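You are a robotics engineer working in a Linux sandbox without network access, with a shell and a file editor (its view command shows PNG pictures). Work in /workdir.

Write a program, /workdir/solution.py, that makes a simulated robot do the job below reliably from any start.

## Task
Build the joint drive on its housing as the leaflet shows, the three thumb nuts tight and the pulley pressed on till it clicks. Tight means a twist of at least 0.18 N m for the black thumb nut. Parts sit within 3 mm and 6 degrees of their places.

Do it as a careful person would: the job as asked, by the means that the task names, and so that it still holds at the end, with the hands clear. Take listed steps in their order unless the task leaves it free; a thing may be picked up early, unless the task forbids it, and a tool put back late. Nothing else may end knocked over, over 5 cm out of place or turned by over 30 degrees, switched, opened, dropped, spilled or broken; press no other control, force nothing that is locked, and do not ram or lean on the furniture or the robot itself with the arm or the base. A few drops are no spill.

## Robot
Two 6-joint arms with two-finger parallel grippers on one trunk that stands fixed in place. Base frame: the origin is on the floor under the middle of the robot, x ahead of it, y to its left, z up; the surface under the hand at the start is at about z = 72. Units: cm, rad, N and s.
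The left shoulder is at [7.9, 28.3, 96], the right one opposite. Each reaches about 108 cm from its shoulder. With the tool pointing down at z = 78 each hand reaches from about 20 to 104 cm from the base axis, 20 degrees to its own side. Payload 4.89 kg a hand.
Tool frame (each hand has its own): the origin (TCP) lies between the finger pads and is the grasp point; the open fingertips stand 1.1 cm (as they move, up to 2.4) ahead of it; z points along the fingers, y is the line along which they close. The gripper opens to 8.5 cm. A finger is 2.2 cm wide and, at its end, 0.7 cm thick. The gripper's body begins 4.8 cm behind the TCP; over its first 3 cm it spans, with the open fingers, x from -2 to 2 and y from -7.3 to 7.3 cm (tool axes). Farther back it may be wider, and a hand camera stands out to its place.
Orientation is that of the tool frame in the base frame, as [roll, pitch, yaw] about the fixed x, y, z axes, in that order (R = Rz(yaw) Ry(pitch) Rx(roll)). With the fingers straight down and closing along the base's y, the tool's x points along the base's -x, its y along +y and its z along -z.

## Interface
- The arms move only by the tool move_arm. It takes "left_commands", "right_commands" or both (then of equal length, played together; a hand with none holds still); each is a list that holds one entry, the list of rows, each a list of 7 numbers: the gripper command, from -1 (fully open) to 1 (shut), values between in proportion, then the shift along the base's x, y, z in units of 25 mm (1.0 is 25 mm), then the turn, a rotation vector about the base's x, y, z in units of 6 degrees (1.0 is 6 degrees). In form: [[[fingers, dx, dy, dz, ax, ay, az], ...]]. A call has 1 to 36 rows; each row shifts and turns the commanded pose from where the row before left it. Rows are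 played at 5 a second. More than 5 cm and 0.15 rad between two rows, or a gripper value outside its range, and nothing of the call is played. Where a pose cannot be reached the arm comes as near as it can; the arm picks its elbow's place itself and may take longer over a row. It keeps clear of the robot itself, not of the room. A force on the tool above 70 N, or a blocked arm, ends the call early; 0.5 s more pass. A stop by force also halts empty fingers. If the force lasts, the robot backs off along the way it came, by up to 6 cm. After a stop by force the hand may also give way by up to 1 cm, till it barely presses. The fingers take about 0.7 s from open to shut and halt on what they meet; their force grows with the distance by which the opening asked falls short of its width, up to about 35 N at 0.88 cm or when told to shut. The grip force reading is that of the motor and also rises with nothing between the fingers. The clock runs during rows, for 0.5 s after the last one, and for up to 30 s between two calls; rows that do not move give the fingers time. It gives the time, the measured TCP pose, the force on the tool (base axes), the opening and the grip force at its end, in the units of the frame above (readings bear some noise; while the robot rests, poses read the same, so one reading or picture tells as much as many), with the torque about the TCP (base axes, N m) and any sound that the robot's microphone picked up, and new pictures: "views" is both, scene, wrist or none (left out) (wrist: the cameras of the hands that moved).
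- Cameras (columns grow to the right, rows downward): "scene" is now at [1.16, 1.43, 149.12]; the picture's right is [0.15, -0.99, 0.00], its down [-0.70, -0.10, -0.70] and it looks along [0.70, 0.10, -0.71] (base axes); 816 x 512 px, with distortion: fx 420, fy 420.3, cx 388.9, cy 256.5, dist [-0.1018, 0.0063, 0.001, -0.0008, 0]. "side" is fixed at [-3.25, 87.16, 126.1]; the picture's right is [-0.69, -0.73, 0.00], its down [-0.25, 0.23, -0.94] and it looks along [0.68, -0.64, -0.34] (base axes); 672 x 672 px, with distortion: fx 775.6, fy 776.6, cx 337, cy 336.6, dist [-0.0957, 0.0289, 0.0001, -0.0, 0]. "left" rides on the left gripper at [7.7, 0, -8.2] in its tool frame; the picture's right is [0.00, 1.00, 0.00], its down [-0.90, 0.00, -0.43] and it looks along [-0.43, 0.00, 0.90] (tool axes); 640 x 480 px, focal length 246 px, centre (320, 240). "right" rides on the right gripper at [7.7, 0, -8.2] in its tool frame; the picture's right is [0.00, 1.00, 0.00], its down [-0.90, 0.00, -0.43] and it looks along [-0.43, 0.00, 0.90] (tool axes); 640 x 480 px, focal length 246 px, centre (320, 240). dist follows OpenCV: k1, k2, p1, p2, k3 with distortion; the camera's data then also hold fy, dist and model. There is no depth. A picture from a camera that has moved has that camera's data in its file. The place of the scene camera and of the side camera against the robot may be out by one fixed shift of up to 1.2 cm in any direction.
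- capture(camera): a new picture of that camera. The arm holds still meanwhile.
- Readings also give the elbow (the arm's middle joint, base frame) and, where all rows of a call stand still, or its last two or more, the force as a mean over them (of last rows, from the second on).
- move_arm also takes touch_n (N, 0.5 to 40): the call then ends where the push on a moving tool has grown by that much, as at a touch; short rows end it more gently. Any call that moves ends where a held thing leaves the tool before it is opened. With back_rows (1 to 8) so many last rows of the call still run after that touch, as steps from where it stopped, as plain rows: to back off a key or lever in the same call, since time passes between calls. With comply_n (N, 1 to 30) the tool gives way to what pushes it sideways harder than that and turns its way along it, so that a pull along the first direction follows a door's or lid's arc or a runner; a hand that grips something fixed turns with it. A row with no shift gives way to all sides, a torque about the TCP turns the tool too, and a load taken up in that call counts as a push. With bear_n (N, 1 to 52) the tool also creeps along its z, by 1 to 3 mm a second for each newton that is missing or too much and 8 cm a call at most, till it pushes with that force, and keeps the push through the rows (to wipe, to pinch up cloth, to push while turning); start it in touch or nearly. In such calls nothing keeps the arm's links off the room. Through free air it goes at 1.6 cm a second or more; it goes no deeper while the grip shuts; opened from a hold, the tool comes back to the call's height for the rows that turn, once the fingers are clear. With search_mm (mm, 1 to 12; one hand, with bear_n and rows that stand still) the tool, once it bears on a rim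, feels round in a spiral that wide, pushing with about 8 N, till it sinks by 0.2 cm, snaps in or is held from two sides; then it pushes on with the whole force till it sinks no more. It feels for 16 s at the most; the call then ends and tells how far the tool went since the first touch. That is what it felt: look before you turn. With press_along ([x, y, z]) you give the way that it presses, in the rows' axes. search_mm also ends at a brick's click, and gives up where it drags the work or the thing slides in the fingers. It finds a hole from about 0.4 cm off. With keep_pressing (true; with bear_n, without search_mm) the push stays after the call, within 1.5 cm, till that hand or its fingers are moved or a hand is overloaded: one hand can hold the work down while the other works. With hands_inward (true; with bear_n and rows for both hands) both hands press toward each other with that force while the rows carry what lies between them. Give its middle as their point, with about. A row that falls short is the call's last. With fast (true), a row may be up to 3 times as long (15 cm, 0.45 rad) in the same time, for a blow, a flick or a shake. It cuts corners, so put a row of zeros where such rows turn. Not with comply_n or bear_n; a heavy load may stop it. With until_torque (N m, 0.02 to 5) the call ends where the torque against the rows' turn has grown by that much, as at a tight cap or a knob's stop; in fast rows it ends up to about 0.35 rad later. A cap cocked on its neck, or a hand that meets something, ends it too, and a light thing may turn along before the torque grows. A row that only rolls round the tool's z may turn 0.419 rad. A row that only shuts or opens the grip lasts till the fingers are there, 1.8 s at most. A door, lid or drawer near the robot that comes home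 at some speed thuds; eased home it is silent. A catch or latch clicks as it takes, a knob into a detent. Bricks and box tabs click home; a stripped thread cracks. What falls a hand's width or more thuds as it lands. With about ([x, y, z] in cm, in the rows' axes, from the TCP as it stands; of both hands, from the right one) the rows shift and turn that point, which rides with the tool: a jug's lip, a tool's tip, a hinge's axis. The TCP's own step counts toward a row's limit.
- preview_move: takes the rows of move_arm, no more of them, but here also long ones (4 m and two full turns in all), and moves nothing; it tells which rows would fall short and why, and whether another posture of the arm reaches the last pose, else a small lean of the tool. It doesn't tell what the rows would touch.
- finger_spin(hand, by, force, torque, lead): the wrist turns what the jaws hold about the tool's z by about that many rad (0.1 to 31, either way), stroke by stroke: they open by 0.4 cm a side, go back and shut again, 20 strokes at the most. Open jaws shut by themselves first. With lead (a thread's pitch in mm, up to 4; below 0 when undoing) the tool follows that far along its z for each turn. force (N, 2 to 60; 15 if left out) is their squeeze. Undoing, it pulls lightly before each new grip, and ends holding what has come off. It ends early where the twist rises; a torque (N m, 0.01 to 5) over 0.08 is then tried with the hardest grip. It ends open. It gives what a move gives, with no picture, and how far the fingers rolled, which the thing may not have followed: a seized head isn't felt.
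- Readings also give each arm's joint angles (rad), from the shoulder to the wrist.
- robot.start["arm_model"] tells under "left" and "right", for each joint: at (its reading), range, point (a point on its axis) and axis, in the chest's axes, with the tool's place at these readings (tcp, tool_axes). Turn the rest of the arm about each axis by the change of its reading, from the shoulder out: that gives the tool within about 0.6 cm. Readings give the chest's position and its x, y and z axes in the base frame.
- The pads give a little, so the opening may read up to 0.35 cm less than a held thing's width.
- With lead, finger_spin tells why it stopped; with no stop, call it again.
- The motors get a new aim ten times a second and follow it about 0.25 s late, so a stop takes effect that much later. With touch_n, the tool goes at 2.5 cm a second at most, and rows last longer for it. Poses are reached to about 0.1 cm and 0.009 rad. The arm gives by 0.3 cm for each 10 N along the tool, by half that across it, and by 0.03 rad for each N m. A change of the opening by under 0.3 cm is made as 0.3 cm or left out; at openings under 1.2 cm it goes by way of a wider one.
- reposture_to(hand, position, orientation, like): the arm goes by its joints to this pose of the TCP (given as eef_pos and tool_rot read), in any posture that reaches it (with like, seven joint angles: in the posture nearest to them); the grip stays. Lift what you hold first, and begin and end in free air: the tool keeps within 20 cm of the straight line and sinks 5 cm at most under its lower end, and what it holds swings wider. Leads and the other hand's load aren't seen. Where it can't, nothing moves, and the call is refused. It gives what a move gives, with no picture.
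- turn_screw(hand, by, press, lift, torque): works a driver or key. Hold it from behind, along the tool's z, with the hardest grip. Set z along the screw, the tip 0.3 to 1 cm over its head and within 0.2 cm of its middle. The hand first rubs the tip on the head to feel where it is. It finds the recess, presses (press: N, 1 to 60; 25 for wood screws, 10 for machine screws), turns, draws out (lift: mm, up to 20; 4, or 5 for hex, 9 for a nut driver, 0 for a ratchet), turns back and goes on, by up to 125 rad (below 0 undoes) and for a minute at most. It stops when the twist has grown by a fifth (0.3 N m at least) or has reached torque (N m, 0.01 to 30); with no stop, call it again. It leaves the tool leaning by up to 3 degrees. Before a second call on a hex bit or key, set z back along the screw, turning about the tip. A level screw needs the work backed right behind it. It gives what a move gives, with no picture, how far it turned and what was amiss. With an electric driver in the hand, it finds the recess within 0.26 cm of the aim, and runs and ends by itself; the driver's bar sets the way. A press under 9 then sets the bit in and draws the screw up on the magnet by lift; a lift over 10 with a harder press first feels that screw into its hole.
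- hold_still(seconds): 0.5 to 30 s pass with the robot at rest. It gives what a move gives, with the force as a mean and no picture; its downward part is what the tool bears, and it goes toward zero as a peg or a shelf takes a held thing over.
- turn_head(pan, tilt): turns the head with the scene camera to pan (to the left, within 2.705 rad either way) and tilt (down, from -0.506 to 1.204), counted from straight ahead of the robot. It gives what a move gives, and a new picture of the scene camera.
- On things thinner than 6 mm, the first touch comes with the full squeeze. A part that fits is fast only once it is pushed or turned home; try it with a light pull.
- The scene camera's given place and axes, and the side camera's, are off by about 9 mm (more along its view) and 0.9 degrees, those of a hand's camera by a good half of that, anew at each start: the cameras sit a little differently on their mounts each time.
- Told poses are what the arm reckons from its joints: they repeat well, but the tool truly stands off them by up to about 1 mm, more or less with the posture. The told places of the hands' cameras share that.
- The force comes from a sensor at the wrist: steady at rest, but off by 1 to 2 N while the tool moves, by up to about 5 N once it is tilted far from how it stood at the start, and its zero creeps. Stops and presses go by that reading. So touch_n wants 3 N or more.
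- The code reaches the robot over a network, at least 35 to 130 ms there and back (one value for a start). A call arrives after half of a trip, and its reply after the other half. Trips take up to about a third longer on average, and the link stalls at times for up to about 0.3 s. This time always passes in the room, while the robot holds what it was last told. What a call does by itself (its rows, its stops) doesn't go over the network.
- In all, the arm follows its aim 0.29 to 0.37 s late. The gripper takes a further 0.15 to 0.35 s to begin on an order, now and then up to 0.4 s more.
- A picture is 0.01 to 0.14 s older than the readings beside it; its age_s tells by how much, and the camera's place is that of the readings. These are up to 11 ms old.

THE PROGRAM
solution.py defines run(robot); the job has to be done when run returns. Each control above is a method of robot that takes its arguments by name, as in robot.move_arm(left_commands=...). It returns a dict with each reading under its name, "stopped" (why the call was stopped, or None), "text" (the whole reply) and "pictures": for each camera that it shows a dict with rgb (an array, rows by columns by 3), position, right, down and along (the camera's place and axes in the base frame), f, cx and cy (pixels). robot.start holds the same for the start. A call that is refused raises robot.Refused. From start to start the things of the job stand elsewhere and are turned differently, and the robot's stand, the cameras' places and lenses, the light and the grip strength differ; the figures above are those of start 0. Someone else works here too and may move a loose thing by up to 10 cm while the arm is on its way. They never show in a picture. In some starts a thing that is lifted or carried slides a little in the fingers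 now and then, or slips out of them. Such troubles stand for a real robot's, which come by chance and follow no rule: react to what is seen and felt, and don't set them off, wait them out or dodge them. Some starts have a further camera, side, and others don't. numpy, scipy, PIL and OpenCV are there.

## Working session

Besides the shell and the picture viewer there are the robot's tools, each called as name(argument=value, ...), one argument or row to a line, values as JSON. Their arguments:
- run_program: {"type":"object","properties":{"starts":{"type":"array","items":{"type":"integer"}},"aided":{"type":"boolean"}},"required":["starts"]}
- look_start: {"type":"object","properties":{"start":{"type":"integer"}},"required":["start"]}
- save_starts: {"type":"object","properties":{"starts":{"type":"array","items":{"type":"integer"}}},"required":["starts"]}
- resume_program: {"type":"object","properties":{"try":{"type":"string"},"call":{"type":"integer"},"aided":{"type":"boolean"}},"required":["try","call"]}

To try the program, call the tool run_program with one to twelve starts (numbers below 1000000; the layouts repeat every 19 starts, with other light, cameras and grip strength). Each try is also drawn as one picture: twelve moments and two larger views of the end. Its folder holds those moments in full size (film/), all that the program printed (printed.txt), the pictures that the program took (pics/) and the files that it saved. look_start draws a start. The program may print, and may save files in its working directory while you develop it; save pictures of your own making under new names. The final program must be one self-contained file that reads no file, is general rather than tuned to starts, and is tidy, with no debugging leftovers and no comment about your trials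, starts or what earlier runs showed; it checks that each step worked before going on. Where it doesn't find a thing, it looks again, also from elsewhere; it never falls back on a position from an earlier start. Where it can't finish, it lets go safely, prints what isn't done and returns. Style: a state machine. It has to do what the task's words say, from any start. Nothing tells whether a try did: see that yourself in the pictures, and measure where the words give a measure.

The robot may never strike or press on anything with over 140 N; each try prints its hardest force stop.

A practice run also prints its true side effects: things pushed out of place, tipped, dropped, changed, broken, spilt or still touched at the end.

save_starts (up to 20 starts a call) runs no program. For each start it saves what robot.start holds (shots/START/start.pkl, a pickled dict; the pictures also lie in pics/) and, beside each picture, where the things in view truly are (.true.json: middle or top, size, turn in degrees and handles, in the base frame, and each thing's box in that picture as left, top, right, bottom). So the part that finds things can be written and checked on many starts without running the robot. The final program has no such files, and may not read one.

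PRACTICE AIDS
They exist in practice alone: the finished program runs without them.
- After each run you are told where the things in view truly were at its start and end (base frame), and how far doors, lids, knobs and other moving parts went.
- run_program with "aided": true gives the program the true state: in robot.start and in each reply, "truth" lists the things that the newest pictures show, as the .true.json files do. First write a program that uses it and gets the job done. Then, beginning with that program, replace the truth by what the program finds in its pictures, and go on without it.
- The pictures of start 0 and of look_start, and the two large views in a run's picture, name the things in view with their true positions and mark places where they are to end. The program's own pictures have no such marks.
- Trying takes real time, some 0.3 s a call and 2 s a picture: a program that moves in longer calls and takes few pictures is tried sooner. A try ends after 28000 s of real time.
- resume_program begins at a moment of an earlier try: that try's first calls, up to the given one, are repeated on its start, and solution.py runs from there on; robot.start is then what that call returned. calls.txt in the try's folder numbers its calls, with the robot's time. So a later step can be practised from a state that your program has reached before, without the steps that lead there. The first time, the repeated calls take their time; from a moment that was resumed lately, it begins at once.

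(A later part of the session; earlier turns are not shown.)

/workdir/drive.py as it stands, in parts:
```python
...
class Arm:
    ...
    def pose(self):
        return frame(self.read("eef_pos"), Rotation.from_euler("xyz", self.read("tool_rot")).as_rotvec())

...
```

View /workdir/runs/022_start41/film.png

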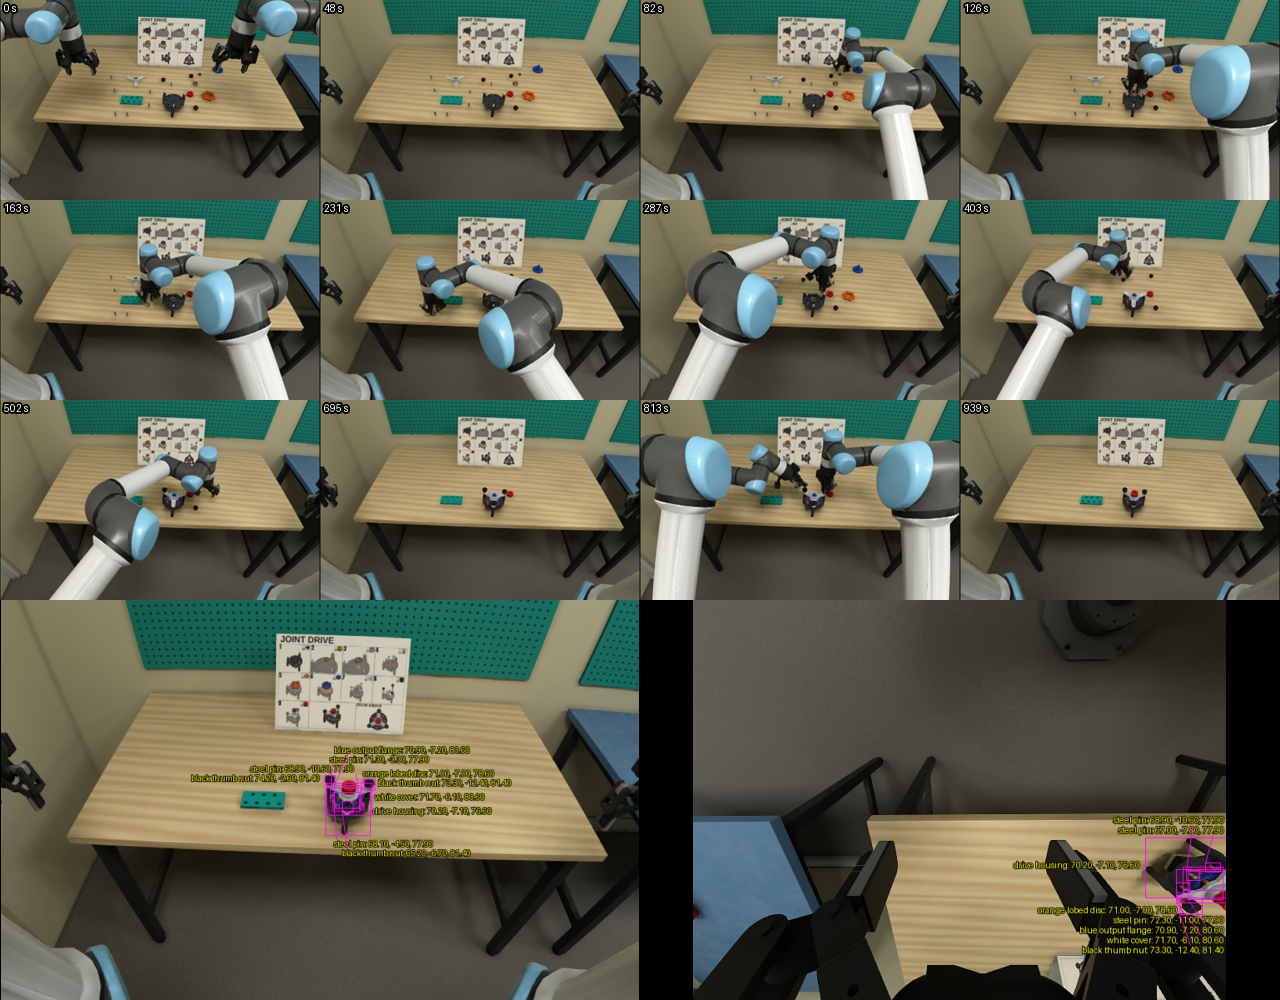

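```bash
cd /workdir; cat > my/lg.sh <<'E'
#!/bin/bash
# lg.sh run pattern before after
grep -m${5:-1} -B$3 -A$4 "$2" runs/$1/log.txt | sed 's/stopped in row/ROW/; s/(left hand)//; s/(right hand)//; s/ tool-eef.*//; s/ real [0-9]* at [0-9:]*//; s/; the commanded pose.*//' | cut -c1-170
E
chmod +x my/lg.sh; my/lg.sh 022_start41 "pulley isn't between" 12 0; my/lg.sh 022_start41 "can't seat" 14 8;  my/lg.sh 022_start41 "== finish" 0 18; echo; my/lg.sh 022_start42 "insert nut" 16 8; my/lg.sh 022_start42 "can't seat" 14 8
```

```text
PRINT nut tightened to 0.35 N m
== choose (after call 428) nut
== look (after call 428) pulley
  #429 t852.1 r n11  [88.8, -15.99, 79.42] yaw 8.7 F [-0.2, 0.5, -0.8] T -0.09 w 8.53 
    0430_look_pulley.vw
    > top pulley [ 81.09 -17.09] 81.06 -17.12 72.05 y0.0 1.00
== pick (after call 430) pulley
  #431 t854.2 r n6  [81.05, -17.13, 77.09] yaw 15.0 F [-0.1, -0.3, -0.2] T -0.05 w 5.45 
  #432 t856.1 r n6 {'touch_n': 6} [81.07, -17.14, 74.45] yaw 15.0 F [-0.3, 0.6, -0.9] T -0.05 w 5.45 
  #433 t857.8 r n1  [81.07, -17.14, 74.45] yaw 15.0 F [-0.2, 0.3, -0.9] T -0.05 w 0.0 
  #434 t859.3 r n1  [81.07, -17.14, 74.45] yaw 15.0 F [-0.1, 0.2, -1.0] T -0.05 w 1.28 
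  #435 t860.8 r n4  [81.06, -17.12, 77.08] yaw 15.0 F [-0.1, 0.4, -2.0] T -0.07 w 1.28 
PRINT setback: the pulley isn't between the fingers
    > housing 0 70.92 -7.21 72.02 y84.4 0.70
    > pulley [ 74. -20.] 74.00 -19.90 72.05 y0.0 0.91
== choose (after call 452) pulley
== look (after call 452) pulley
  #453 t895.1 l n21  [77.36, -22.2, 79.48] yaw -33.6 F [0.1, 0.8, 0.1] T -0.03 w 8.53 
    0454_look_pulley.vw
    > top pulley [ 74.  -19.9] 73.88 -19.92 72.05 y0.0 0.96
== pick (after call 454) pulley
  #455 t897.2 l n6  [73.91, -19.91, 77.1] yaw -30.0 F [0.3, 0.3, 0.3] T 0.02 w 5.4 
  #456 t899.1 l n6 {'touch_n': 6} [73.92, -19.94, 74.44] yaw -30.0 F [0.2, 0.3, 0.4] T 0.02 w 5.4 
  #457 t901.2 l n1  [73.93, -19.94, 74.46] yaw -30.0 F [0.1, 0.1, 0.7] T 0.02 w 3.56 
    0458_pick_pulley.vw
    > held pulley [ 0.01 -0.    2.4 ] 0.04 -0.01 2.41 y150.0 0.85
== carry (after call 458) pulley
PRINT setback: this hand can't seat the pulley
== set_down (after call 458) pulley
  #459 t903.1 l n5  [68.02, -21.04, 75.67] yaw -44.9 F [0.5, 0.1, 0.6] T 0.02 w 3.56 
  #460 t905.7 l n10 {'touch_n': 5} [68.04, -21.04, 74.49] yaw -44.9 F [0.5, 0.2, 1.1] T 0.02 w 3.56 ROW 10 : TOUCH
  #461 t907.0 l n1  [68.04, -21.04, 74.49] yaw -44.9 F [0.2, 0.6, 0.6] T 0.01 w 4.44 
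  #462 t908.5 l n4  [68.06, -21.05, 77.33] yaw -44.9 F [0.2, 0.5, 0.1] T -0.01 w 4.44 
== choose (after call 462) pulley
== look (after call 462) pulley
  #463 t910.6 l n6  [74.2, -25.63, 79.52] yaw -36.6 F [0.0, 1.2, 1.1] T -0.04 w 8.53 
== finish (after call 476) pulley
  #477 t933.2 l n5  [77.02, -10.4, 88.99] yaw -27.8 F [0.0, 0.7, 0.2] T 0.01 w 8.53 
    0478_finish_pulley.vw
    > housing 0 70.82 -7.24 72.01 y86.2 0.85
    > sits cover [0] -0.02 0.05 0.00 y-1.7 0.95
    > housing 0 70.82 -7.24 72.02 y87.8 0.85
    > sits nut [0] -0.30 -0.13 0.00 y-12.2 0.98
    > housing 0 70.82 -7.23 72.02 y88.7 0.77
    > sits nut [0] 0.38 -0.18 0.00 y-11.5 0.81
    > housing 0 70.82 -7.24 72.05 y88.7 0.71
    > sits nut [0] -0.02 0.39 0.00 y-3.1 0.44
    > housing 0 70.82 -7.24 72.05 y88.7 0.71
    > sits pulley [0] 0.02 -0.00 0.00 y-0.0 0.88
  #479 t939.0 l n24  [45.97, 55.13, 99.96] yaw -0.3 F [0.0, 0.1, -0.1] T -0.01 w 8.53 
PRINT not seen in place at the end: nut, nut, nut

    > still nut [91.46 21.97] 91.48 21.97 71.95 y34.8 1.00
== pick (after call 214) nut
  #215 t403.2 l n6  [84.07, 18.0, 77.47] yaw -11.7 F [-0.5, -0.4, 0.6] T -0.02 w 4.2 
  #216 t405.0 l n5 {'touch_n': 6} [84.06, 17.98, 75.14] yaw -11.7 F [-0.4, -0.1, 1.0] T -0.02 w 4.2 
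  #217 t406.5 l n1  [84.08, 17.98, 75.15] yaw -11.7 F [-0.5, -0.1, 0.7] T -0.03 w 2.39 
    0218_pick_nut.vw
    > held nut [0.06 0.   3.17] 0.04 -0.01 3.18 y157.0 0.89
== carry (after call 218) nut
  #219 t409.6 l n10  [78.34, 0.44, 87.33] yaw -21.0 F [-0.3, -0.2, 0.3] T -0.02 w 2.39 
== align (after call 219) nut
    0220_align_nut.vw
    > held nut [ 0.04 -0.01  3.18] 0.03 0.01 3.18 y157.3 0.92
    > housing 0 80.97 5.54 71.99 y-88.1 0.88
== insert (after call 220) nut
  #221 t410.9 l n2  [78.36, 0.56, 86.14] yaw -21.0 F [-0.8, -0.1, 0.6] T -0.01 w 2.39 
  #222 t414.2 l n13 {'touch_n': 7} [78.31, 0.46, 83.74] yaw -21.0 F [-1.8, -0.9, 1.7] T -0.01 w 2.39 
    > insert nut [0.] 4.94 -2.85 9.00 y90.0 -0.42
== spin (after call 222) nut
  #223 t417.0 l n8 {'until_torque': 0.1} [78.26, 0.44, 83.69] yaw 173.6 F [-4.0, 0.0, 2.8] T 0.01 w 2.39 
  #224 t418.8 l n1  [78.26, 0.44, 83.69] yaw 173.4 F [-0.2, -0.4, 0.6] T -0.01 w 3.4 
  #225 t422.5 l n15  [78.34, 0.47, 83.73] yaw 128.2 F [-0.3, 0.0, 0.3] T -0.02 w 3.4 
  #226 t423.9 l n1  [78.3, 0.44, 83.73] yaw 128.3 F [-1.8, -1.3, 0.0] T -0.01 w 2.39 
  #227 t428.0 l n15 {'until_torque': 0.1} [78.27, 0.46, 83.65] yaw 173.1 F [0.8, -2.9, 2.5] T 0.0 w 2.39 
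  #228 t429.3 l n1  [78.26, 0.45, 83.55] yaw 173.3 F [-0.2, 0.3, 0.8] T 0.0 w 3.4 
  #229 t433.1 l n15  [78.26, 0.45, 83.64] yaw 128.4 F [-0.2, -0.5, 0.3] T -0.01 w 3.4 
  #48 t99.0 l n16  [76.24, 23.18, 79.31] yaw -4.6 F [-0.7, -0.1, 0.4] T -0.01 w 8.53 
    0049_look_bearing.vw
    > top bearing [68.53 23.8 ] 68.47 23.77 71.95 y0.0 1.00
    > still pin [74.11 19.44] 74.09 19.42 71.95 y0.0 0.86
    > still pin [70.32 16.1 ] 70.30 16.04 71.95 y0.0 0.89
    > still pin [73.94 16.63] 73.91 16.60 71.95 y0.0 0.86
    > still pin [66.53 19.34] 66.49 19.35 71.95 y0.0 1.00
== pick (after call 49) bearing
  #50 t101.3 l n7  [68.41, 23.74, 76.47] yaw 15.0 F [-0.5, 0.4, 0.1] T 0.0 w 5.04 
  #51 t103.1 l n5 {'touch_n': 6} [68.42, 23.74, 74.4] yaw 15.0 F [-0.2, 0.5, 0.5] T 0.0 w 5.04 
  #52 t105.1 l n1  [68.42, 23.74, 74.39] yaw 15.0 F [0.1, 0.4, 0.4] T -0.01 w 3.12 
    0053_pick_bearing.vw
    > held bearing [-0.03  0.    2.4 ] -0.08 -0.01 2.40 y-165.0 0.97
== carry (after call 53) bearing
PRINT setback: this hand can't seat the bearing
== set_down (after call 53) bearing
  #54 t108.2 l n11  [67.94, -3.04, 75.51] yaw -22.4 F [-0.3, 0.6, 0.1] T 0.01 w 3.12 
  #55 t110.6 l n9 {'touch_n': 5} [67.95, -3.03, 74.37] yaw -22.3 F [0.0, 0.4, 1.2] T -0.01 w 3.12 ROW 9 : TOUCH
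  #56 t112.0 l n1  [67.94, -3.03, 74.37] yaw -22.3 F [-0.4, 0.3, 0.7] T 0.0 w 3.92 
  #57 t113.3 l n3  [67.92, -3.0, 76.62] yaw -22.3 F [-0.2, 0.8, -0.4] T -0.02 w 3.92 
== choose (after call 57) bearing
== look (after call 57) bearing
  #58 t115.8 l n8  [72.55, -9.28, 79.32] yaw -54.5 F [-0.9, 0.4, 0.6] T 0.02 w 8.53 
```

```bash
cd /workdir; my/lg.sh 022_start40 "slipped out" 12 4; sed -n '/slipped out/,/pin mounted/p' runs/022_start40/log.txt | grep -v "^  #\|\.vw" | sed 's/ real [0-9]* at [0-9:]*//' | cut -c1-120 | head -90; my/lg.sh 022_start40 "disc isn't" 12 0
```

```text
== look (after call 119) pin
  #120 t223.3 r n10  [81.57, 14.91, 79.05] yaw 28.5 F [-0.3, -0.4, -0.3] T 0.01 w 8.48 
    0121_look_pin.vw
    > top pin [74.88 11.11] 74.83 11.10 72.14 y0.0 1.00
== pick (after call 121) pin
  #122 t226.3 r n6  [74.81, 11.06, 78.13] yaw 29.9 F [0.4, -0.2, 0.4] T 0.0 w 2.83 
  #123 t228.0 r n5 {'touch_n': 6} [74.84, 11.09, 75.91] yaw 29.9 F [-0.3, 0.3, 0.6] T 0.01 w 2.83 
  #124 t229.4 r n1  [74.84, 11.1, 75.91] yaw 29.9 F [-0.2, 0.3, 0.6] T 0.02 w 0.99 
    0125_pick_pin.vw
    > held pin [-0.01 -0.    3.83] 0.00 -0.02 3.84 y-150.0 1.00
== carry (after call 125) pin
  #126 t232.5 r n15  [77.56, -3.58, 86.06] yaw 99.7 F [-0.3, 0.3, 0.1] T 0.0 w 0.0 ROW 11 : the held thing left the tool
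PRINT setback: the pin slipped out of the fingers
== recover (after call 126) pin
  #127 t233.8 r n3  [77.52, -3.6, 90.02] yaw 99.5 F [-0.5, 0.2, -0.4] T -0.01 w 0.0 
== survey (after call 127) pin
  #128 t238.6 r n16  [60.99, -38.06, 95.11] yaw 0.1 F [-0.1, 0.5, -0.4] T 0.0 w 8.53 
PRINT setback: the pin slipped out of the fingers
== recover (after call 126) pin
== survey (after call 127) pin
== recognise (after call 144) pin
    > housing 0 75.42 -10.48 72.10 y94.3 0.83
    > cover [86.  24.8] 86.12 24.92 72.14 y85.1 0.77
    > disc [89.4  3.8] 89.66 3.68 72.14 y16.2 0.89
    > flange [ 90.  -30.4] 90.21 -30.43 72.14 y0.2 0.81
    > pulley [93.  -7.6] 93.18 -7.59 72.14 y0.0 0.88
    > nut [ 70.  -21.6] 70.01 -21.65 72.14 y7.3 0.98
    > nut [ 59.6 -20.4] 59.47 -20.39 72.14 y21.6 0.80
    > nut [ 84.8 -21.4] 84.72 -21.38 72.14 y28.2 0.99
    > pin [76.8 33.2] 76.78 33.13 72.14 y0.0 0.92
    > pin [71.8 30.4] 71.72 30.36 72.14 y0.0 0.95
    > pin [ 81.2 -12.8] 80.67 -12.13 72.14 y0.0 0.17
    > pin [79.2 -3.8] 78.48 -3.48 72.14 y0.0 0.28
    > pin [80.4 -6.2] 79.66 -6.56 72.14 y0.0 0.31
    > lying pin [76.6 -0.2] 76.80 -0.34 72.14 y1.2 0.49
    > lying pin [79.8 -5.2] 79.61 -4.93 72.14 y-7.0 0.54
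    > lying pin [ 81.8 -10.4] 81.07 -11.13 72.14 y79.5 0.30
    > lying pin [ 83.4 -14. ] 83.96 -13.30 72.14 y84.3 0.22
    > lying pin [81.4 -6. ] 80.40 -5.07 72.14 y134.9 0.32
    > lying pin [86.8  6.6] 87.75 6.05 72.14 y54.3 0.53
    > lying pin [85.8  2.6] 86.49 3.78 72.14 y108.7 0.68
== choose (after call 144) pin
== look (after call 144) pin
    > top pin [76.78 33.13] 76.80 33.11 72.14 y0.0 0.71
    > still cover [86.12 24.92] 86.03 24.97 72.14 y85.1 0.90
== pick (after call 146) pin
    > held pin [0.05 0.   3.81] 0.11 0.02 3.81 y-179.9 1.00
== carry (after call 150) pin
== align (after call 151) pin
    > held pin [0.11 0.02 3.81] 0.09 0.01 3.81 y-179.9 1.00
    > housing 0 75.38 -10.44 72.10 y94.1 0.95
== insert (after call 152) pin
    > insert pin [0.] -0.89 3.90 4.70 y-115.7 0.83
    > insert pin [0.] -0.89 3.90 4.70 y-115.7 0.04
== release (after call 157) pin
    > housing 0 75.36 -10.46 72.08 y94.1 0.96
    > sits pin [0] 0.01 0.00 0.00 y-0.0 0.90
PRINT pin mounted
== choose (after call 230) pin
== look (after call 230) disc
  #231 t420.4 l n10  [93.48, 2.56, 80.29] yaw -16.3 F [0.3, 0.4, -0.2] T 0.0 w 8.48 
    0232_look_disc.vw
    > top disc [89.66  3.68] 89.61 3.63 72.14 y16.4 0.93
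    > still pulley [93.16 -7.6 ] 93.12 -7.54 72.14 y0.0 0.88
== pick (after call 232) disc
  #233 t423.2 l n7  [89.49, 3.63, 77.59] yaw -43.8 F [0.5, -0.2, -0.7] T 0.03 w 7.2 
  #234 t424.7 l n4 {'touch_n': 6} [89.5, 3.63, 75.78] yaw -43.8 F [0.3, -0.2, 0.5] T 0.04 w 7.15 
  #235 t426.8 l n1  [89.56, 3.51, 76.57] yaw -43.7 F [0.5, 1.1, 4.1] T 0.01 w 0.0 ROW 1 : the held thing left the tool
  #236 t428.5 l n1  [89.54, 3.49, 76.62] yaw -43.7 F [0.9, 0.2, 0.6] T 0.0 w 1.27 
  #237 t429.7 l n3  [89.53, 3.49, 78.04] yaw -43.7 F [0.6, 0.5, -0.5] T 0.01 w 1.27 
PRINT setback: the disc isn't between the fingers
```

```bash
cd /workdir && ls && wc -l src/*.py && cat build.sh && cat devrun.py && ls runs | tail -20
```

```text
__pycache__
build.sh
devlib.py
devrun.py
drive.py
drive_old.py
exp1.py
my
pics
runs
shots
solution.py
src
start0
   18 src/00_head.py
  103 src/10_geometry.py
  178 src/20_shapes.py
  184 src/30_vision.py
  284 src/35_bench.py
  130 src/40_arm.py
  254 src/50_plan.py
  486 src/60_job.py
 1637 total
#!/bin/bash
cd /workdir; cat src/*.py > drive.py
"""Development harness: logs every call, keeps the views and the states."""
import pickle, time, sys, math, traceback, numpy as np, cv2
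import drive
from drive import *
np.set_printoptions(precision=2,suppress=True,linewidth=220)
LOG=None; MAXCALLS=850; MAXREAL=3900
def log(*a): print(*a,file=LOG,flush=True)
def desc(P): return '%.2f %.2f %.2f y%.1f'%(*P[:3,3],math.degrees(yaw_of(P)))
class Logged:
    def __init__(s,robot):
        s.r=robot; s.start=robot.start; s.Refused=robot.Refused; s.n=0; s.truth=robot.start.get('truth'); s.last=robot.start; s.pic=None; s.t0=time.time()
    def __getattr__(s,name):
        def f(**k):
            if s.n>MAXCALLS or time.time()-s.t0>MAXREAL: raise RuntimeError('dev limit')
            o=getattr(s.r,name)(**k); s.n+=1
            if o.get('truth'): s.truth=o['truth']
            if name=='capture': s.pic=o['pictures'][k['camera']]
            elif 't' in o:
                s.last=o
                h=k.get('hand') or ('left' if 'left_commands' in k else 'right')
                extra=[l for l in o['text'].split('\n') if not l.startswith(('left_','right_','chest','head','t:','left joints','right joints'))]
                opts={a:b for a,b in k.items() if not a.endswith('_commands') and a!='hand'}
                rows=k.get(h+'_commands')
                log(f"  #{s.n} t{o['t']} {h[0]} n{len(rows[0]) if rows else ''} {opts or ''}",o[h+'_eef_pos'],'yaw %.1f'%((np.degrees(o[h+'_tool_rot'][2])+360)%360-180),'F',o[h+'_contact_force'],'T',o[h+'_ft_torque'][2],'w',o[h+'_opening'],' | '.join(e.replace("the force on the tool changed by as much as was asked; the commanded pose now lies on the row's line, as far along as the tool got",'TOUCH') for e in extra))
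            return o
        return f
class Debug(list):
    def append(s,e): log('    >',e[0],np.asarray(e[1]),desc(e[2]),'%.2f'%e[3])
def start(robot,resume=None,state=None):
    global LOG
    LOG=open('log.txt','w'); R=Logged(robot); drive.DEBUG=Debug(); job=Job(R); cur=['start']
    look=Arm.look
    def mylook(arm):
        v=look(arm); ok,png=cv2.imencode('.jpg' if False else '.png',R.pic['rgb'].astype(np.uint8)); name=job.thing.shape.name.replace(' ','') if job.thing else 'none'
        f=f'{R.n:04d}_{cur[0]}_{name}.vw'
        pickle.dump(dict(png=png,told=v.told,f=v.focal,c=v.centre,opening=v.opening,correction=arm.correction,arm=arm.name,pose=arm.pose,aim=arm.aim,truth=R.truth,in_hand=job.in_hand,H=job.bench.housing,level=job.bench.level,built=[(a.name,b) for a,b in job.bench.built],loose=[(a.name,b) for a,b in job.bench.loose]),open(f,'wb'))
        log('   ',f,'tool-eef',(inv(arm.pose)@v.tool)[:3,3],'aim-eef',(arm.aim-arm.pose)[:3,3]); return v
    Arm.look=mylook
    def myprint(*a): log('PRINT',*a); 
    drive.print=myprint
    def wrapstate(name):
        fn=getattr(Job,name)
        def g(self):
            cur[0]=name; log(f'== {name} (after call {R.n}) real {time.time()-R.t0:.0f} at {time.strftime("%H:%M")}',job.thing.shape.name if job.thing else '')
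            if name in('choose','survey','tighten','carry','set_down'):
                d={k:v for k,v in job.__dict__.items() if k not in('robot','views','planner','arms','arm','plan')}
                d['_arms']=[(a.correction,a.aim,a.asked_opening) for a in job.arms]; d['_arm']=job.arm and job.arms.index(job.arm); d['_n']=R.n
                pickle.dump(d,open(f'state_{R.n:04d}_{name}.pkl','wb'))
            return fn(self)
        setattr(Job,name,g)
    for name in STATES:
        if hasattr(Job,name): wrapstate(name)
    if resume:
        d=pickle.load(open(resume,'rb'))
        for a,x in zip(job.arms,d.pop('_arms')): a.correction,a.aim,a.asked_opening=x
        k=d.pop('_arm'); job.arm=None if k is None else job.arms[k]; R.n=d.pop('_n'); job.__dict__.update(d); job.planner.bench=job.bench
        first=getattr(job,state or resume.rsplit('_',1)[1][:-4]); sv=job.survey; 
        def once():
            del job.survey; return first
        job.survey=once
    t0=time.time()
    try: job.run()
    except Exception: log(traceback.format_exc()); print(traceback.format_exc()[-900:])
    L=open('log.txt').read().split('\n'); P=[l[6:] for l in L if l.startswith('PRINT')]
    print('t',R.last['t'],'real %.0f'%(time.time()-t0),'calls',R.n,'|',' | '.join(p for p in P if 'mounted' not in p)[-700:])
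STATES='survey calibrate recognise choose look pick set_down carry align insert spin press release tighten recover finish give_up inspect'.split()
019_start23
019_start25
019_start27
019_start30
019_start34
019_start36
020_start11
020_start13
021_start13
021_start16
021_start6
021_start8
022_start38
022_start39
022_start40
022_start41
022_start42
022_start43
022_start45
022_start47
```

```bash
cd /workdir && cat src/00_head.py src/10_geometry.py src/20_shapes.py
```

```text
"""Builds the joint drive."""
import itertools
import math
from collections import namedtuple

import cv2
import numpy as np
from numpy.linalg import inv
from scipy import ndimage
from scipy.optimize import least_squares
from scipy.spatial import ConvexHull
from scipy.spatial.transform import Rotation
from scipy.stats import theilslopes

TAU = 2 * math.pi
TABLE_GUESS = 72.0


# ---------------------------------------------------------------- geometry

DOWN = np.diag([-1.0, 1.0, -1.0])


def frame(position=(0, 0, 0), turn=(0, 0, 0)):
    """A 4 x 4 pose from a position and a rotation vector."""
    pose = np.eye(4)
    pose[:3, :3] = Rotation.from_rotvec(turn).as_matrix()
    pose[:3, 3] = position
    return pose


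def upright(x, y, z, yaw=0.0):
    return frame((x, y, z), (0, 0, yaw))


def turned_by(pose, yaw):
    """A pose turned about the vertical through its origin."""
    return upright(*pose[:3, 3], yaw) @ frame(-pose[:3, 3]) @ pose


def apply(pose, points):
    return np.asarray(points, float) @ pose[:3, :3].T + pose[:3, 3]


def yaw_of(pose):
    return math.atan2(pose[1, 0], pose[0, 0])


def tilt_of(pose):
    return math.acos(min(1.0, pose[2, 2]))


def wrap(angle, period=TAU):
    return (angle + period / 2) % period - period / 2


def turns(count):
    return np.arange(count) * TAU / count


def polar(radius, angle):
    return np.stack([radius * np.cos(angle), radius * np.sin(angle)], -1)


def unit(vectors):
    return vectors / np.maximum(np.linalg.norm(vectors, axis=-1, keepdims=True), 1e-9)


def tool_frame(stance):
    """The tool's pose for a stance (x, y, z, yaw, lean); a lean points the fingers away from the camera."""
    x, y, z, yaw, lean = stance
    pose = upright(x, y, z, yaw) @ frame(turn=(0, -lean, 0))
    pose[:3, :3] = pose[:3, :3] @ DOWN
    return pose


def stance_of(pose):
    yaw = math.atan2(-pose[0, 1], pose[1, 1])
    lean = math.atan2(pose[:2, 2] @ polar(1, yaw), -pose[2, 2])
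    return np.array([*pose[:3, 3], yaw, lean])


def tip_reach(opening):
    """How far the fingertips stand ahead of the TCP at an opening."""
    return math.sqrt(5.75 ** 2 - (opening / 2 - 0.56) ** 2) - 3.35


def hits_columns(columns, eye, points, near, far, grow=0.0):
    """Whether the lines eye + t (point - eye), near < t < far, meet upright columns (x, y, r, low, high)."""
    if len(columns) == 0:
        return np.zeros(len(points), bool)
    way = (points - eye)[:, None, :]
    rise = np.where(np.abs(way[..., 2]) < 1e-6, 1e-6, way[..., 2])
    t_low, t_high = (columns[:, 3] - grow - eye[2]) / rise, (columns[:, 4] + grow - eye[2]) / rise
    first, last = np.maximum(np.minimum(t_low, t_high), near), np.minimum(np.maximum(t_low, t_high), far)
    offset = columns[:, :2] - eye[:2]
    nearest = (offset * way[..., :2]).sum(-1) / np.maximum((way[..., :2] ** 2).sum(-1), 1e-9)
    miss = np.clip(nearest, first, np.maximum(first, last))[..., None] * way[..., :2] - offset
    return ((first < last) & ((miss ** 2).sum(-1) < (columns[:, 2] + grow) ** 2)).any(1)


def hits_boxes(boxes, eye, points):
    """Whether the lines from the eye to the points pass through boxes (least corner, greatest corner)."""
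    way = (points - eye)[:, None, :]
    way = np.where(np.abs(way) < 1e-6, 1e-6, way)
    one, other = (boxes[:, 0] - eye) / way, (boxes[:, 1] - eye) / way
    first, last = np.minimum(one, other).max(-1), np.maximum(one, other).min(-1)
    return (np.maximum(first, 0) < np.minimum(last, 1)).any(1)


def finger_boxes(opening):
    """Boxes round the two fingers and the gripper's body, in the tool frame."""
    half, tip = opening / 2, tip_reach(opening)
    side = [((-1.15, half, tip - 3.9), (1.15, half + 0.8, tip + 0.05)),
            ((-1.0, half + 0.5, tip - 3.9), (1.0, half + 1.5, tip - 1.6)),
            ((-2.0, half - 0.3, tip - 6.0), (2.0, half + 3.2, tip - 3.7)),
            ((-2.0, 0.0, -8.0), (2.0, 5.9 + 0.35 * half, -3.6))]
    mirrored = [((a[0], -b[1], a[2]), (b[0], -a[1], b[2])) for a, b in side]
    return np.array(side + mirrored)


# ---------------------------------------------------------------- the parts

PLATE = 5.5
PIN_RING = 4.0
POST_RING = 5.7
SHOULDER = 7.8
STUD_TOP = 9.2
THROW = 0.3
PEG_RING = 2.3
PIN_ANGLES = turns(7)
POST_ANGLES = TAU / 4 + turns(3)
PEG_ANGLES = TAU / 12 + turns(6)

# The parts in the leaflet's order, and the places of their feet on the housing. A nut's is where its thread starts.
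PLACES = {
    "cam": [np.array([THROW, 0, PLATE])],
    "bearing": [np.array([THROW, 0, PLATE])],
    "pin": [np.r_[hole, 4.7] for hole in polar(PIN_RING, PIN_ANGLES)],
    "disc": [np.array([THROW, 0, PLATE])],
    "flange": [np.array([0, 0, 6.5])],
    "cover": [np.array([0, 0, SHOULDER])],
    "nut": [np.r_[stud, 9.0] for stud in polar(POST_RING, POST_ANGLES)],
    "pulley": [np.array([0, 0, 9.5])],
}
COUNTS = {kind: len(places) for kind, places in PLACES.items()}
NUT_SEAT, NUT_PITCH = 8.35, 0.1

# How a part's colour differs from what lies beside it, as (lighter, redder, bluer). ANY leaves that open.
ANY = (0, 0, 0)
DARK, LIGHT = (-0.6, 0, 0), (1.0, 0, 0)
ORANGE, RED, BLUE, BRASS = (0, 0.6, -0.5), (0, 1.0, -0.1), (0, -0.2, 0.6), (0.3, 0, -1.0)


class Wall:
    """An upright wall round a closed outline. Without height it is a mark or a hole's rim on a flat face."""

    def __init__(self, outline, low, high, tint, hollow=False, axis=None):
        ahead = unit(np.roll(outline, -1, 0) - np.roll(outline, 1, 0))
        self.outline, self.low, self.high, self.tint, self.axis = outline, low, high, tint, axis
        self.outward = ahead[:, ::-1] * ([-1, 1] if hollow else [1, -1])

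    def samples(self, eye):
        """Points of the wall's silhouette, with the way along it and the way out of the part."""
        facing = ((eye[:2] - self.outline) * self.outward).sum(1) > 0
        lower, upper = facing == (eye[2] > self.low), facing == (eye[2] < self.high)
        chosen = np.r_[np.flatnonzero(lower), np.flatnonzero(upper)]
        points = np.c_[self.outline[chosen], np.repeat([self.low, self.high], [lower.sum(), upper.sum()])]
        outward = np.c_[self.outward[chosen], np.zeros(len(points))]
        along = np.cross(outward, [0, 0, 1])
        if self.axis is not None and self.high - self.low > 0.7:
            centre, radius = self.axis
            offset = eye[:2] - centre
            distance = np.linalg.norm(offset)
            if distance > 3 * radius:
                heights = np.arange(self.low + 0.15, self.high - 0.1, 0.2)
                angles = math.atan2(offset[1], offset[0]) + np.array([-1, 1]) * math.acos(radius / distance)
                flank = np.repeat(polar(1, angles), len(heights), 0)
                points = np.r_[points, np.c_[centre + radius * flank, np.tile(heights, 2)]]
                outward = np.r_[outward, np.c_[flank, np.zeros(len(flank))]]
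                along = np.r_[along, np.tile([0, 0, 1], (len(flank), 1))]
        return points, along, outward


def round_wall(centre, radius, low, high, tint, hollow=False):
    outline = np.asarray(centre) + polar(radius, turns(int(14 + 20 * radius)))
    return Wall(outline, low, high, tint, hollow, None if hollow else (np.asarray(centre), radius))


def rim(centre, radius, height, tint):
    return round_wall(centre, radius, height, height, tint, hollow=True)


class Shape:
    """A kind of thing: the walls that pictures show of it, and columns (x, y, r, low, high) that fill it."""

    def __init__(self, name, walls, columns, symmetry=TAU):
        self.name, self.walls, self.columns, self.symmetry = name, walls, np.array(columns, float), symmetry
        self.kind, self.stands = name, [np.eye(4)]
        self.radius = (np.hypot(*self.columns[:, :2].T) + self.columns[:, 2]).max()
        self.height = self.columns[:, 4].max()
        x, y, radius, low, high = self.columns.T[:, :, None, None]
        ring = polar(1, turns(12)).T
        self.rims = np.stack(np.broadcast_arrays(x + radius * ring[0], y + radius * ring[1],
                                                 np.concatenate([low, high], 1)), -1).reshape(-1, 24, 3)

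    def edges(self, eye):
        """The edges seen from a point in the shape's frame: points, along, outward and tint of each sample."""
        parts = [wall.samples(eye) for wall in self.walls]
        points, along, outward = (np.concatenate(field) for field in zip(*parts))
        counts = [len(part[0]) for part in parts]
        tints = np.repeat([wall.tint for wall in self.walls], counts, 0)
        flat = np.repeat([wall.low == wall.high for wall in self.walls], counts)
        lifted = points + np.where(flat[:, None], 0.05 * unit(eye - points), 0.1 * outward)
        hidden = hits_columns(self.columns, eye, lifted, 0, 1)
        hidden |= ~flat & hits_columns(self.columns, eye, lifted, 1, 9)
        return points[~hidden], along[~hidden], outward[~hidden], tints[~hidden]


def make_housing(open_holes):
    posts = polar(POST_RING, POST_ANGLES)
    stack = [(0.76, 0.04, 3.5), (0.87, 3.5, PLATE), (0.675, PLATE, SHOULDER)]
    walls = [round_wall((0, 0), 5.085, 4.3, PLATE, DARK)]
    walls += [round_wall(post, *piece, DARK) for post in posts for piece in stack]
    walls += [rim(polar(PIN_RING, PIN_ANGLES[k]), 0.5, PLATE, LIGHT) for k in open_holes]
    columns = [(0, 0, 5.1, 4.3, PLATE), (0, 0, 2.8, 0.6, 4.3), (0, 0, 0.35, PLATE, PLATE + 1.7)]
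    columns += [(*post, *piece) for post in posts for piece in stack + [(0.3, SHOULDER, STUD_TOP)]]
    return Shape("housing", walls, columns)


def make_cam():
    keyhole = polar(0.41, turns(28))
    keyhole[:, 0] = np.minimum(keyhole[:, 0], 0.29) - THROW
    walls = [round_wall((0, 0), 0.96, 0.08, 0.95, BRASS), Wall(keyhole, 0.95, 0.95, LIGHT, hollow=True)]
    return Shape("cam", walls, [(0, 0, 0.96, 0, 0.95)])


def make_bearing():
    walls = [round_wall((0, 0), 1.4, 1.0, 1.0, RED), rim((0, 0), 1.2, 1.0, RED)]
    return Shape("bearing", walls, [(0, 0, 1.6, 0, 1.0)], 0)


def make_pin():
    return Shape("pin", [round_wall((0, 0), 0.39, 2.4, 2.4, ANY)], [(0, 0, 0.5, 0, 2.2), (0, 0, 0.39, 2.2, 2.4)], 0)


def make_lying_pin():
    corners = np.array([(1.2, -0.39), (1.2, 0.39), (1.0, 0.5), (-1.0, 0.5)])
    outline = np.concatenate([np.linspace(a, b, n, endpoint=False)
                              for a, b, n in zip(corners, np.r_[corners[1:], -corners[:1]], (6, 1, 12, 1))])
    shape = Shape("lying pin", [Wall(np.r_[outline, -outline], 0.5, 0.5, ANY)],
                  [(x, 0, 0.5, 0, 1.0) for x in (-0.7, 0, 0.7)], TAU / 2)
    shape.kind = "pin"
    shape.stands = [frame((1.2 * end, 0, 0.5), (0, -end * TAU / 4, 0)) for end in (-1, 1)]
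    return shape


def make_disc():
    angles = turns(120)
    outline = polar(3.48 - 0.29 * np.cos(6 * angles) - 0.035 * np.cos(12 * angles), angles)
    columns = [(0, 0, 3.1, 0, 1.0)] + [(*lobe, 1.1, 0, 1.0) for lobe in polar(2.6, PEG_ANGLES)]
    columns += [(*peg, 0.4, 1.0, 2.2) for peg in polar(PEG_RING, PEG_ANGLES)]
    return Shape("disc", [Wall(outline, 0, 1.0, ORANGE), rim((0, 0), 1.62, 1.0, ANY)], columns, TAU / 6)


def make_flange():
    walls = [round_wall((0, 0), 3.4, 0, 0.7, BLUE)]
    walls += [rim(hole, 0.73, 0.7, BLUE) for hole in polar(PEG_RING, PEG_ANGLES)]
    return Shape("flange", walls, [(0, 0, 3.4, 0, 0.7), (0, 0, 1.2, 0.7, 3.0), (0, 0, 0.6, 3.0, 4.2)], TAU / 6)


def make_cover():
    flank = np.linspace((2.12, -1.1), (POST_RING, -0.89), 16, endpoint=False)
    end = (POST_RING, 0) + polar(0.89, np.linspace(-TAU / 4, TAU / 4, 13))
    arm = np.r_[flank, end, flank[::-1] * (1, -1), polar(2.39, np.radians(np.linspace(36, 84, 9)))]
    outline = np.concatenate([arm @ upright(0, 0, 0, angle)[:2, :2].T for angle in POST_ANGLES])
    walls = [Wall(outline, 0, 0.6, ANY), rim((0, 0), 1.23, 1.76, ANY)]
    walls += [rim(hole, 0.34, 0.6, LIGHT) for hole in polar(POST_RING, POST_ANGLES)]
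    columns = [(0, 0, 2.35, 0, 0.6), (0, 0, 1.9, 0.6, 1.76)]
    columns += [(*polar(out, angle), 0.87, 0, 0.6) for angle in POST_ANGLES for out in np.linspace(2.7, POST_RING, 5)]
    return Shape("cover", walls, columns, TAU / 3)


def make_nut():
    angles = turns(64)
    walls = [Wall(polar(1.21 + 0.073 * np.cos(8 * angles), angles), 0.95, 2.0, DARK), rim((0, 0), 0.34, 2.0, LIGHT)]
    return Shape("nut", walls, [(0, 0, 1.19, 0.95, 2.0), (0, 0, 0.7, 0, 0.95)], TAU / 8)


def make_pulley():
    walls = [round_wall((0, 0), 1.79, 0.07, 1.59, RED), rim((0, 0), 0.62, 1.59, RED)]
    return Shape("pulley", walls, [(0, 0, 1.79, 0, 1.59)], 0)


SHAPES = {shape.name: shape for shape in (
    make_housing(range(7)), make_cam(), make_bearing(), make_pin(), make_lying_pin(), make_disc(), make_flange(),
    make_cover(), make_nut(), make_pulley())}
```

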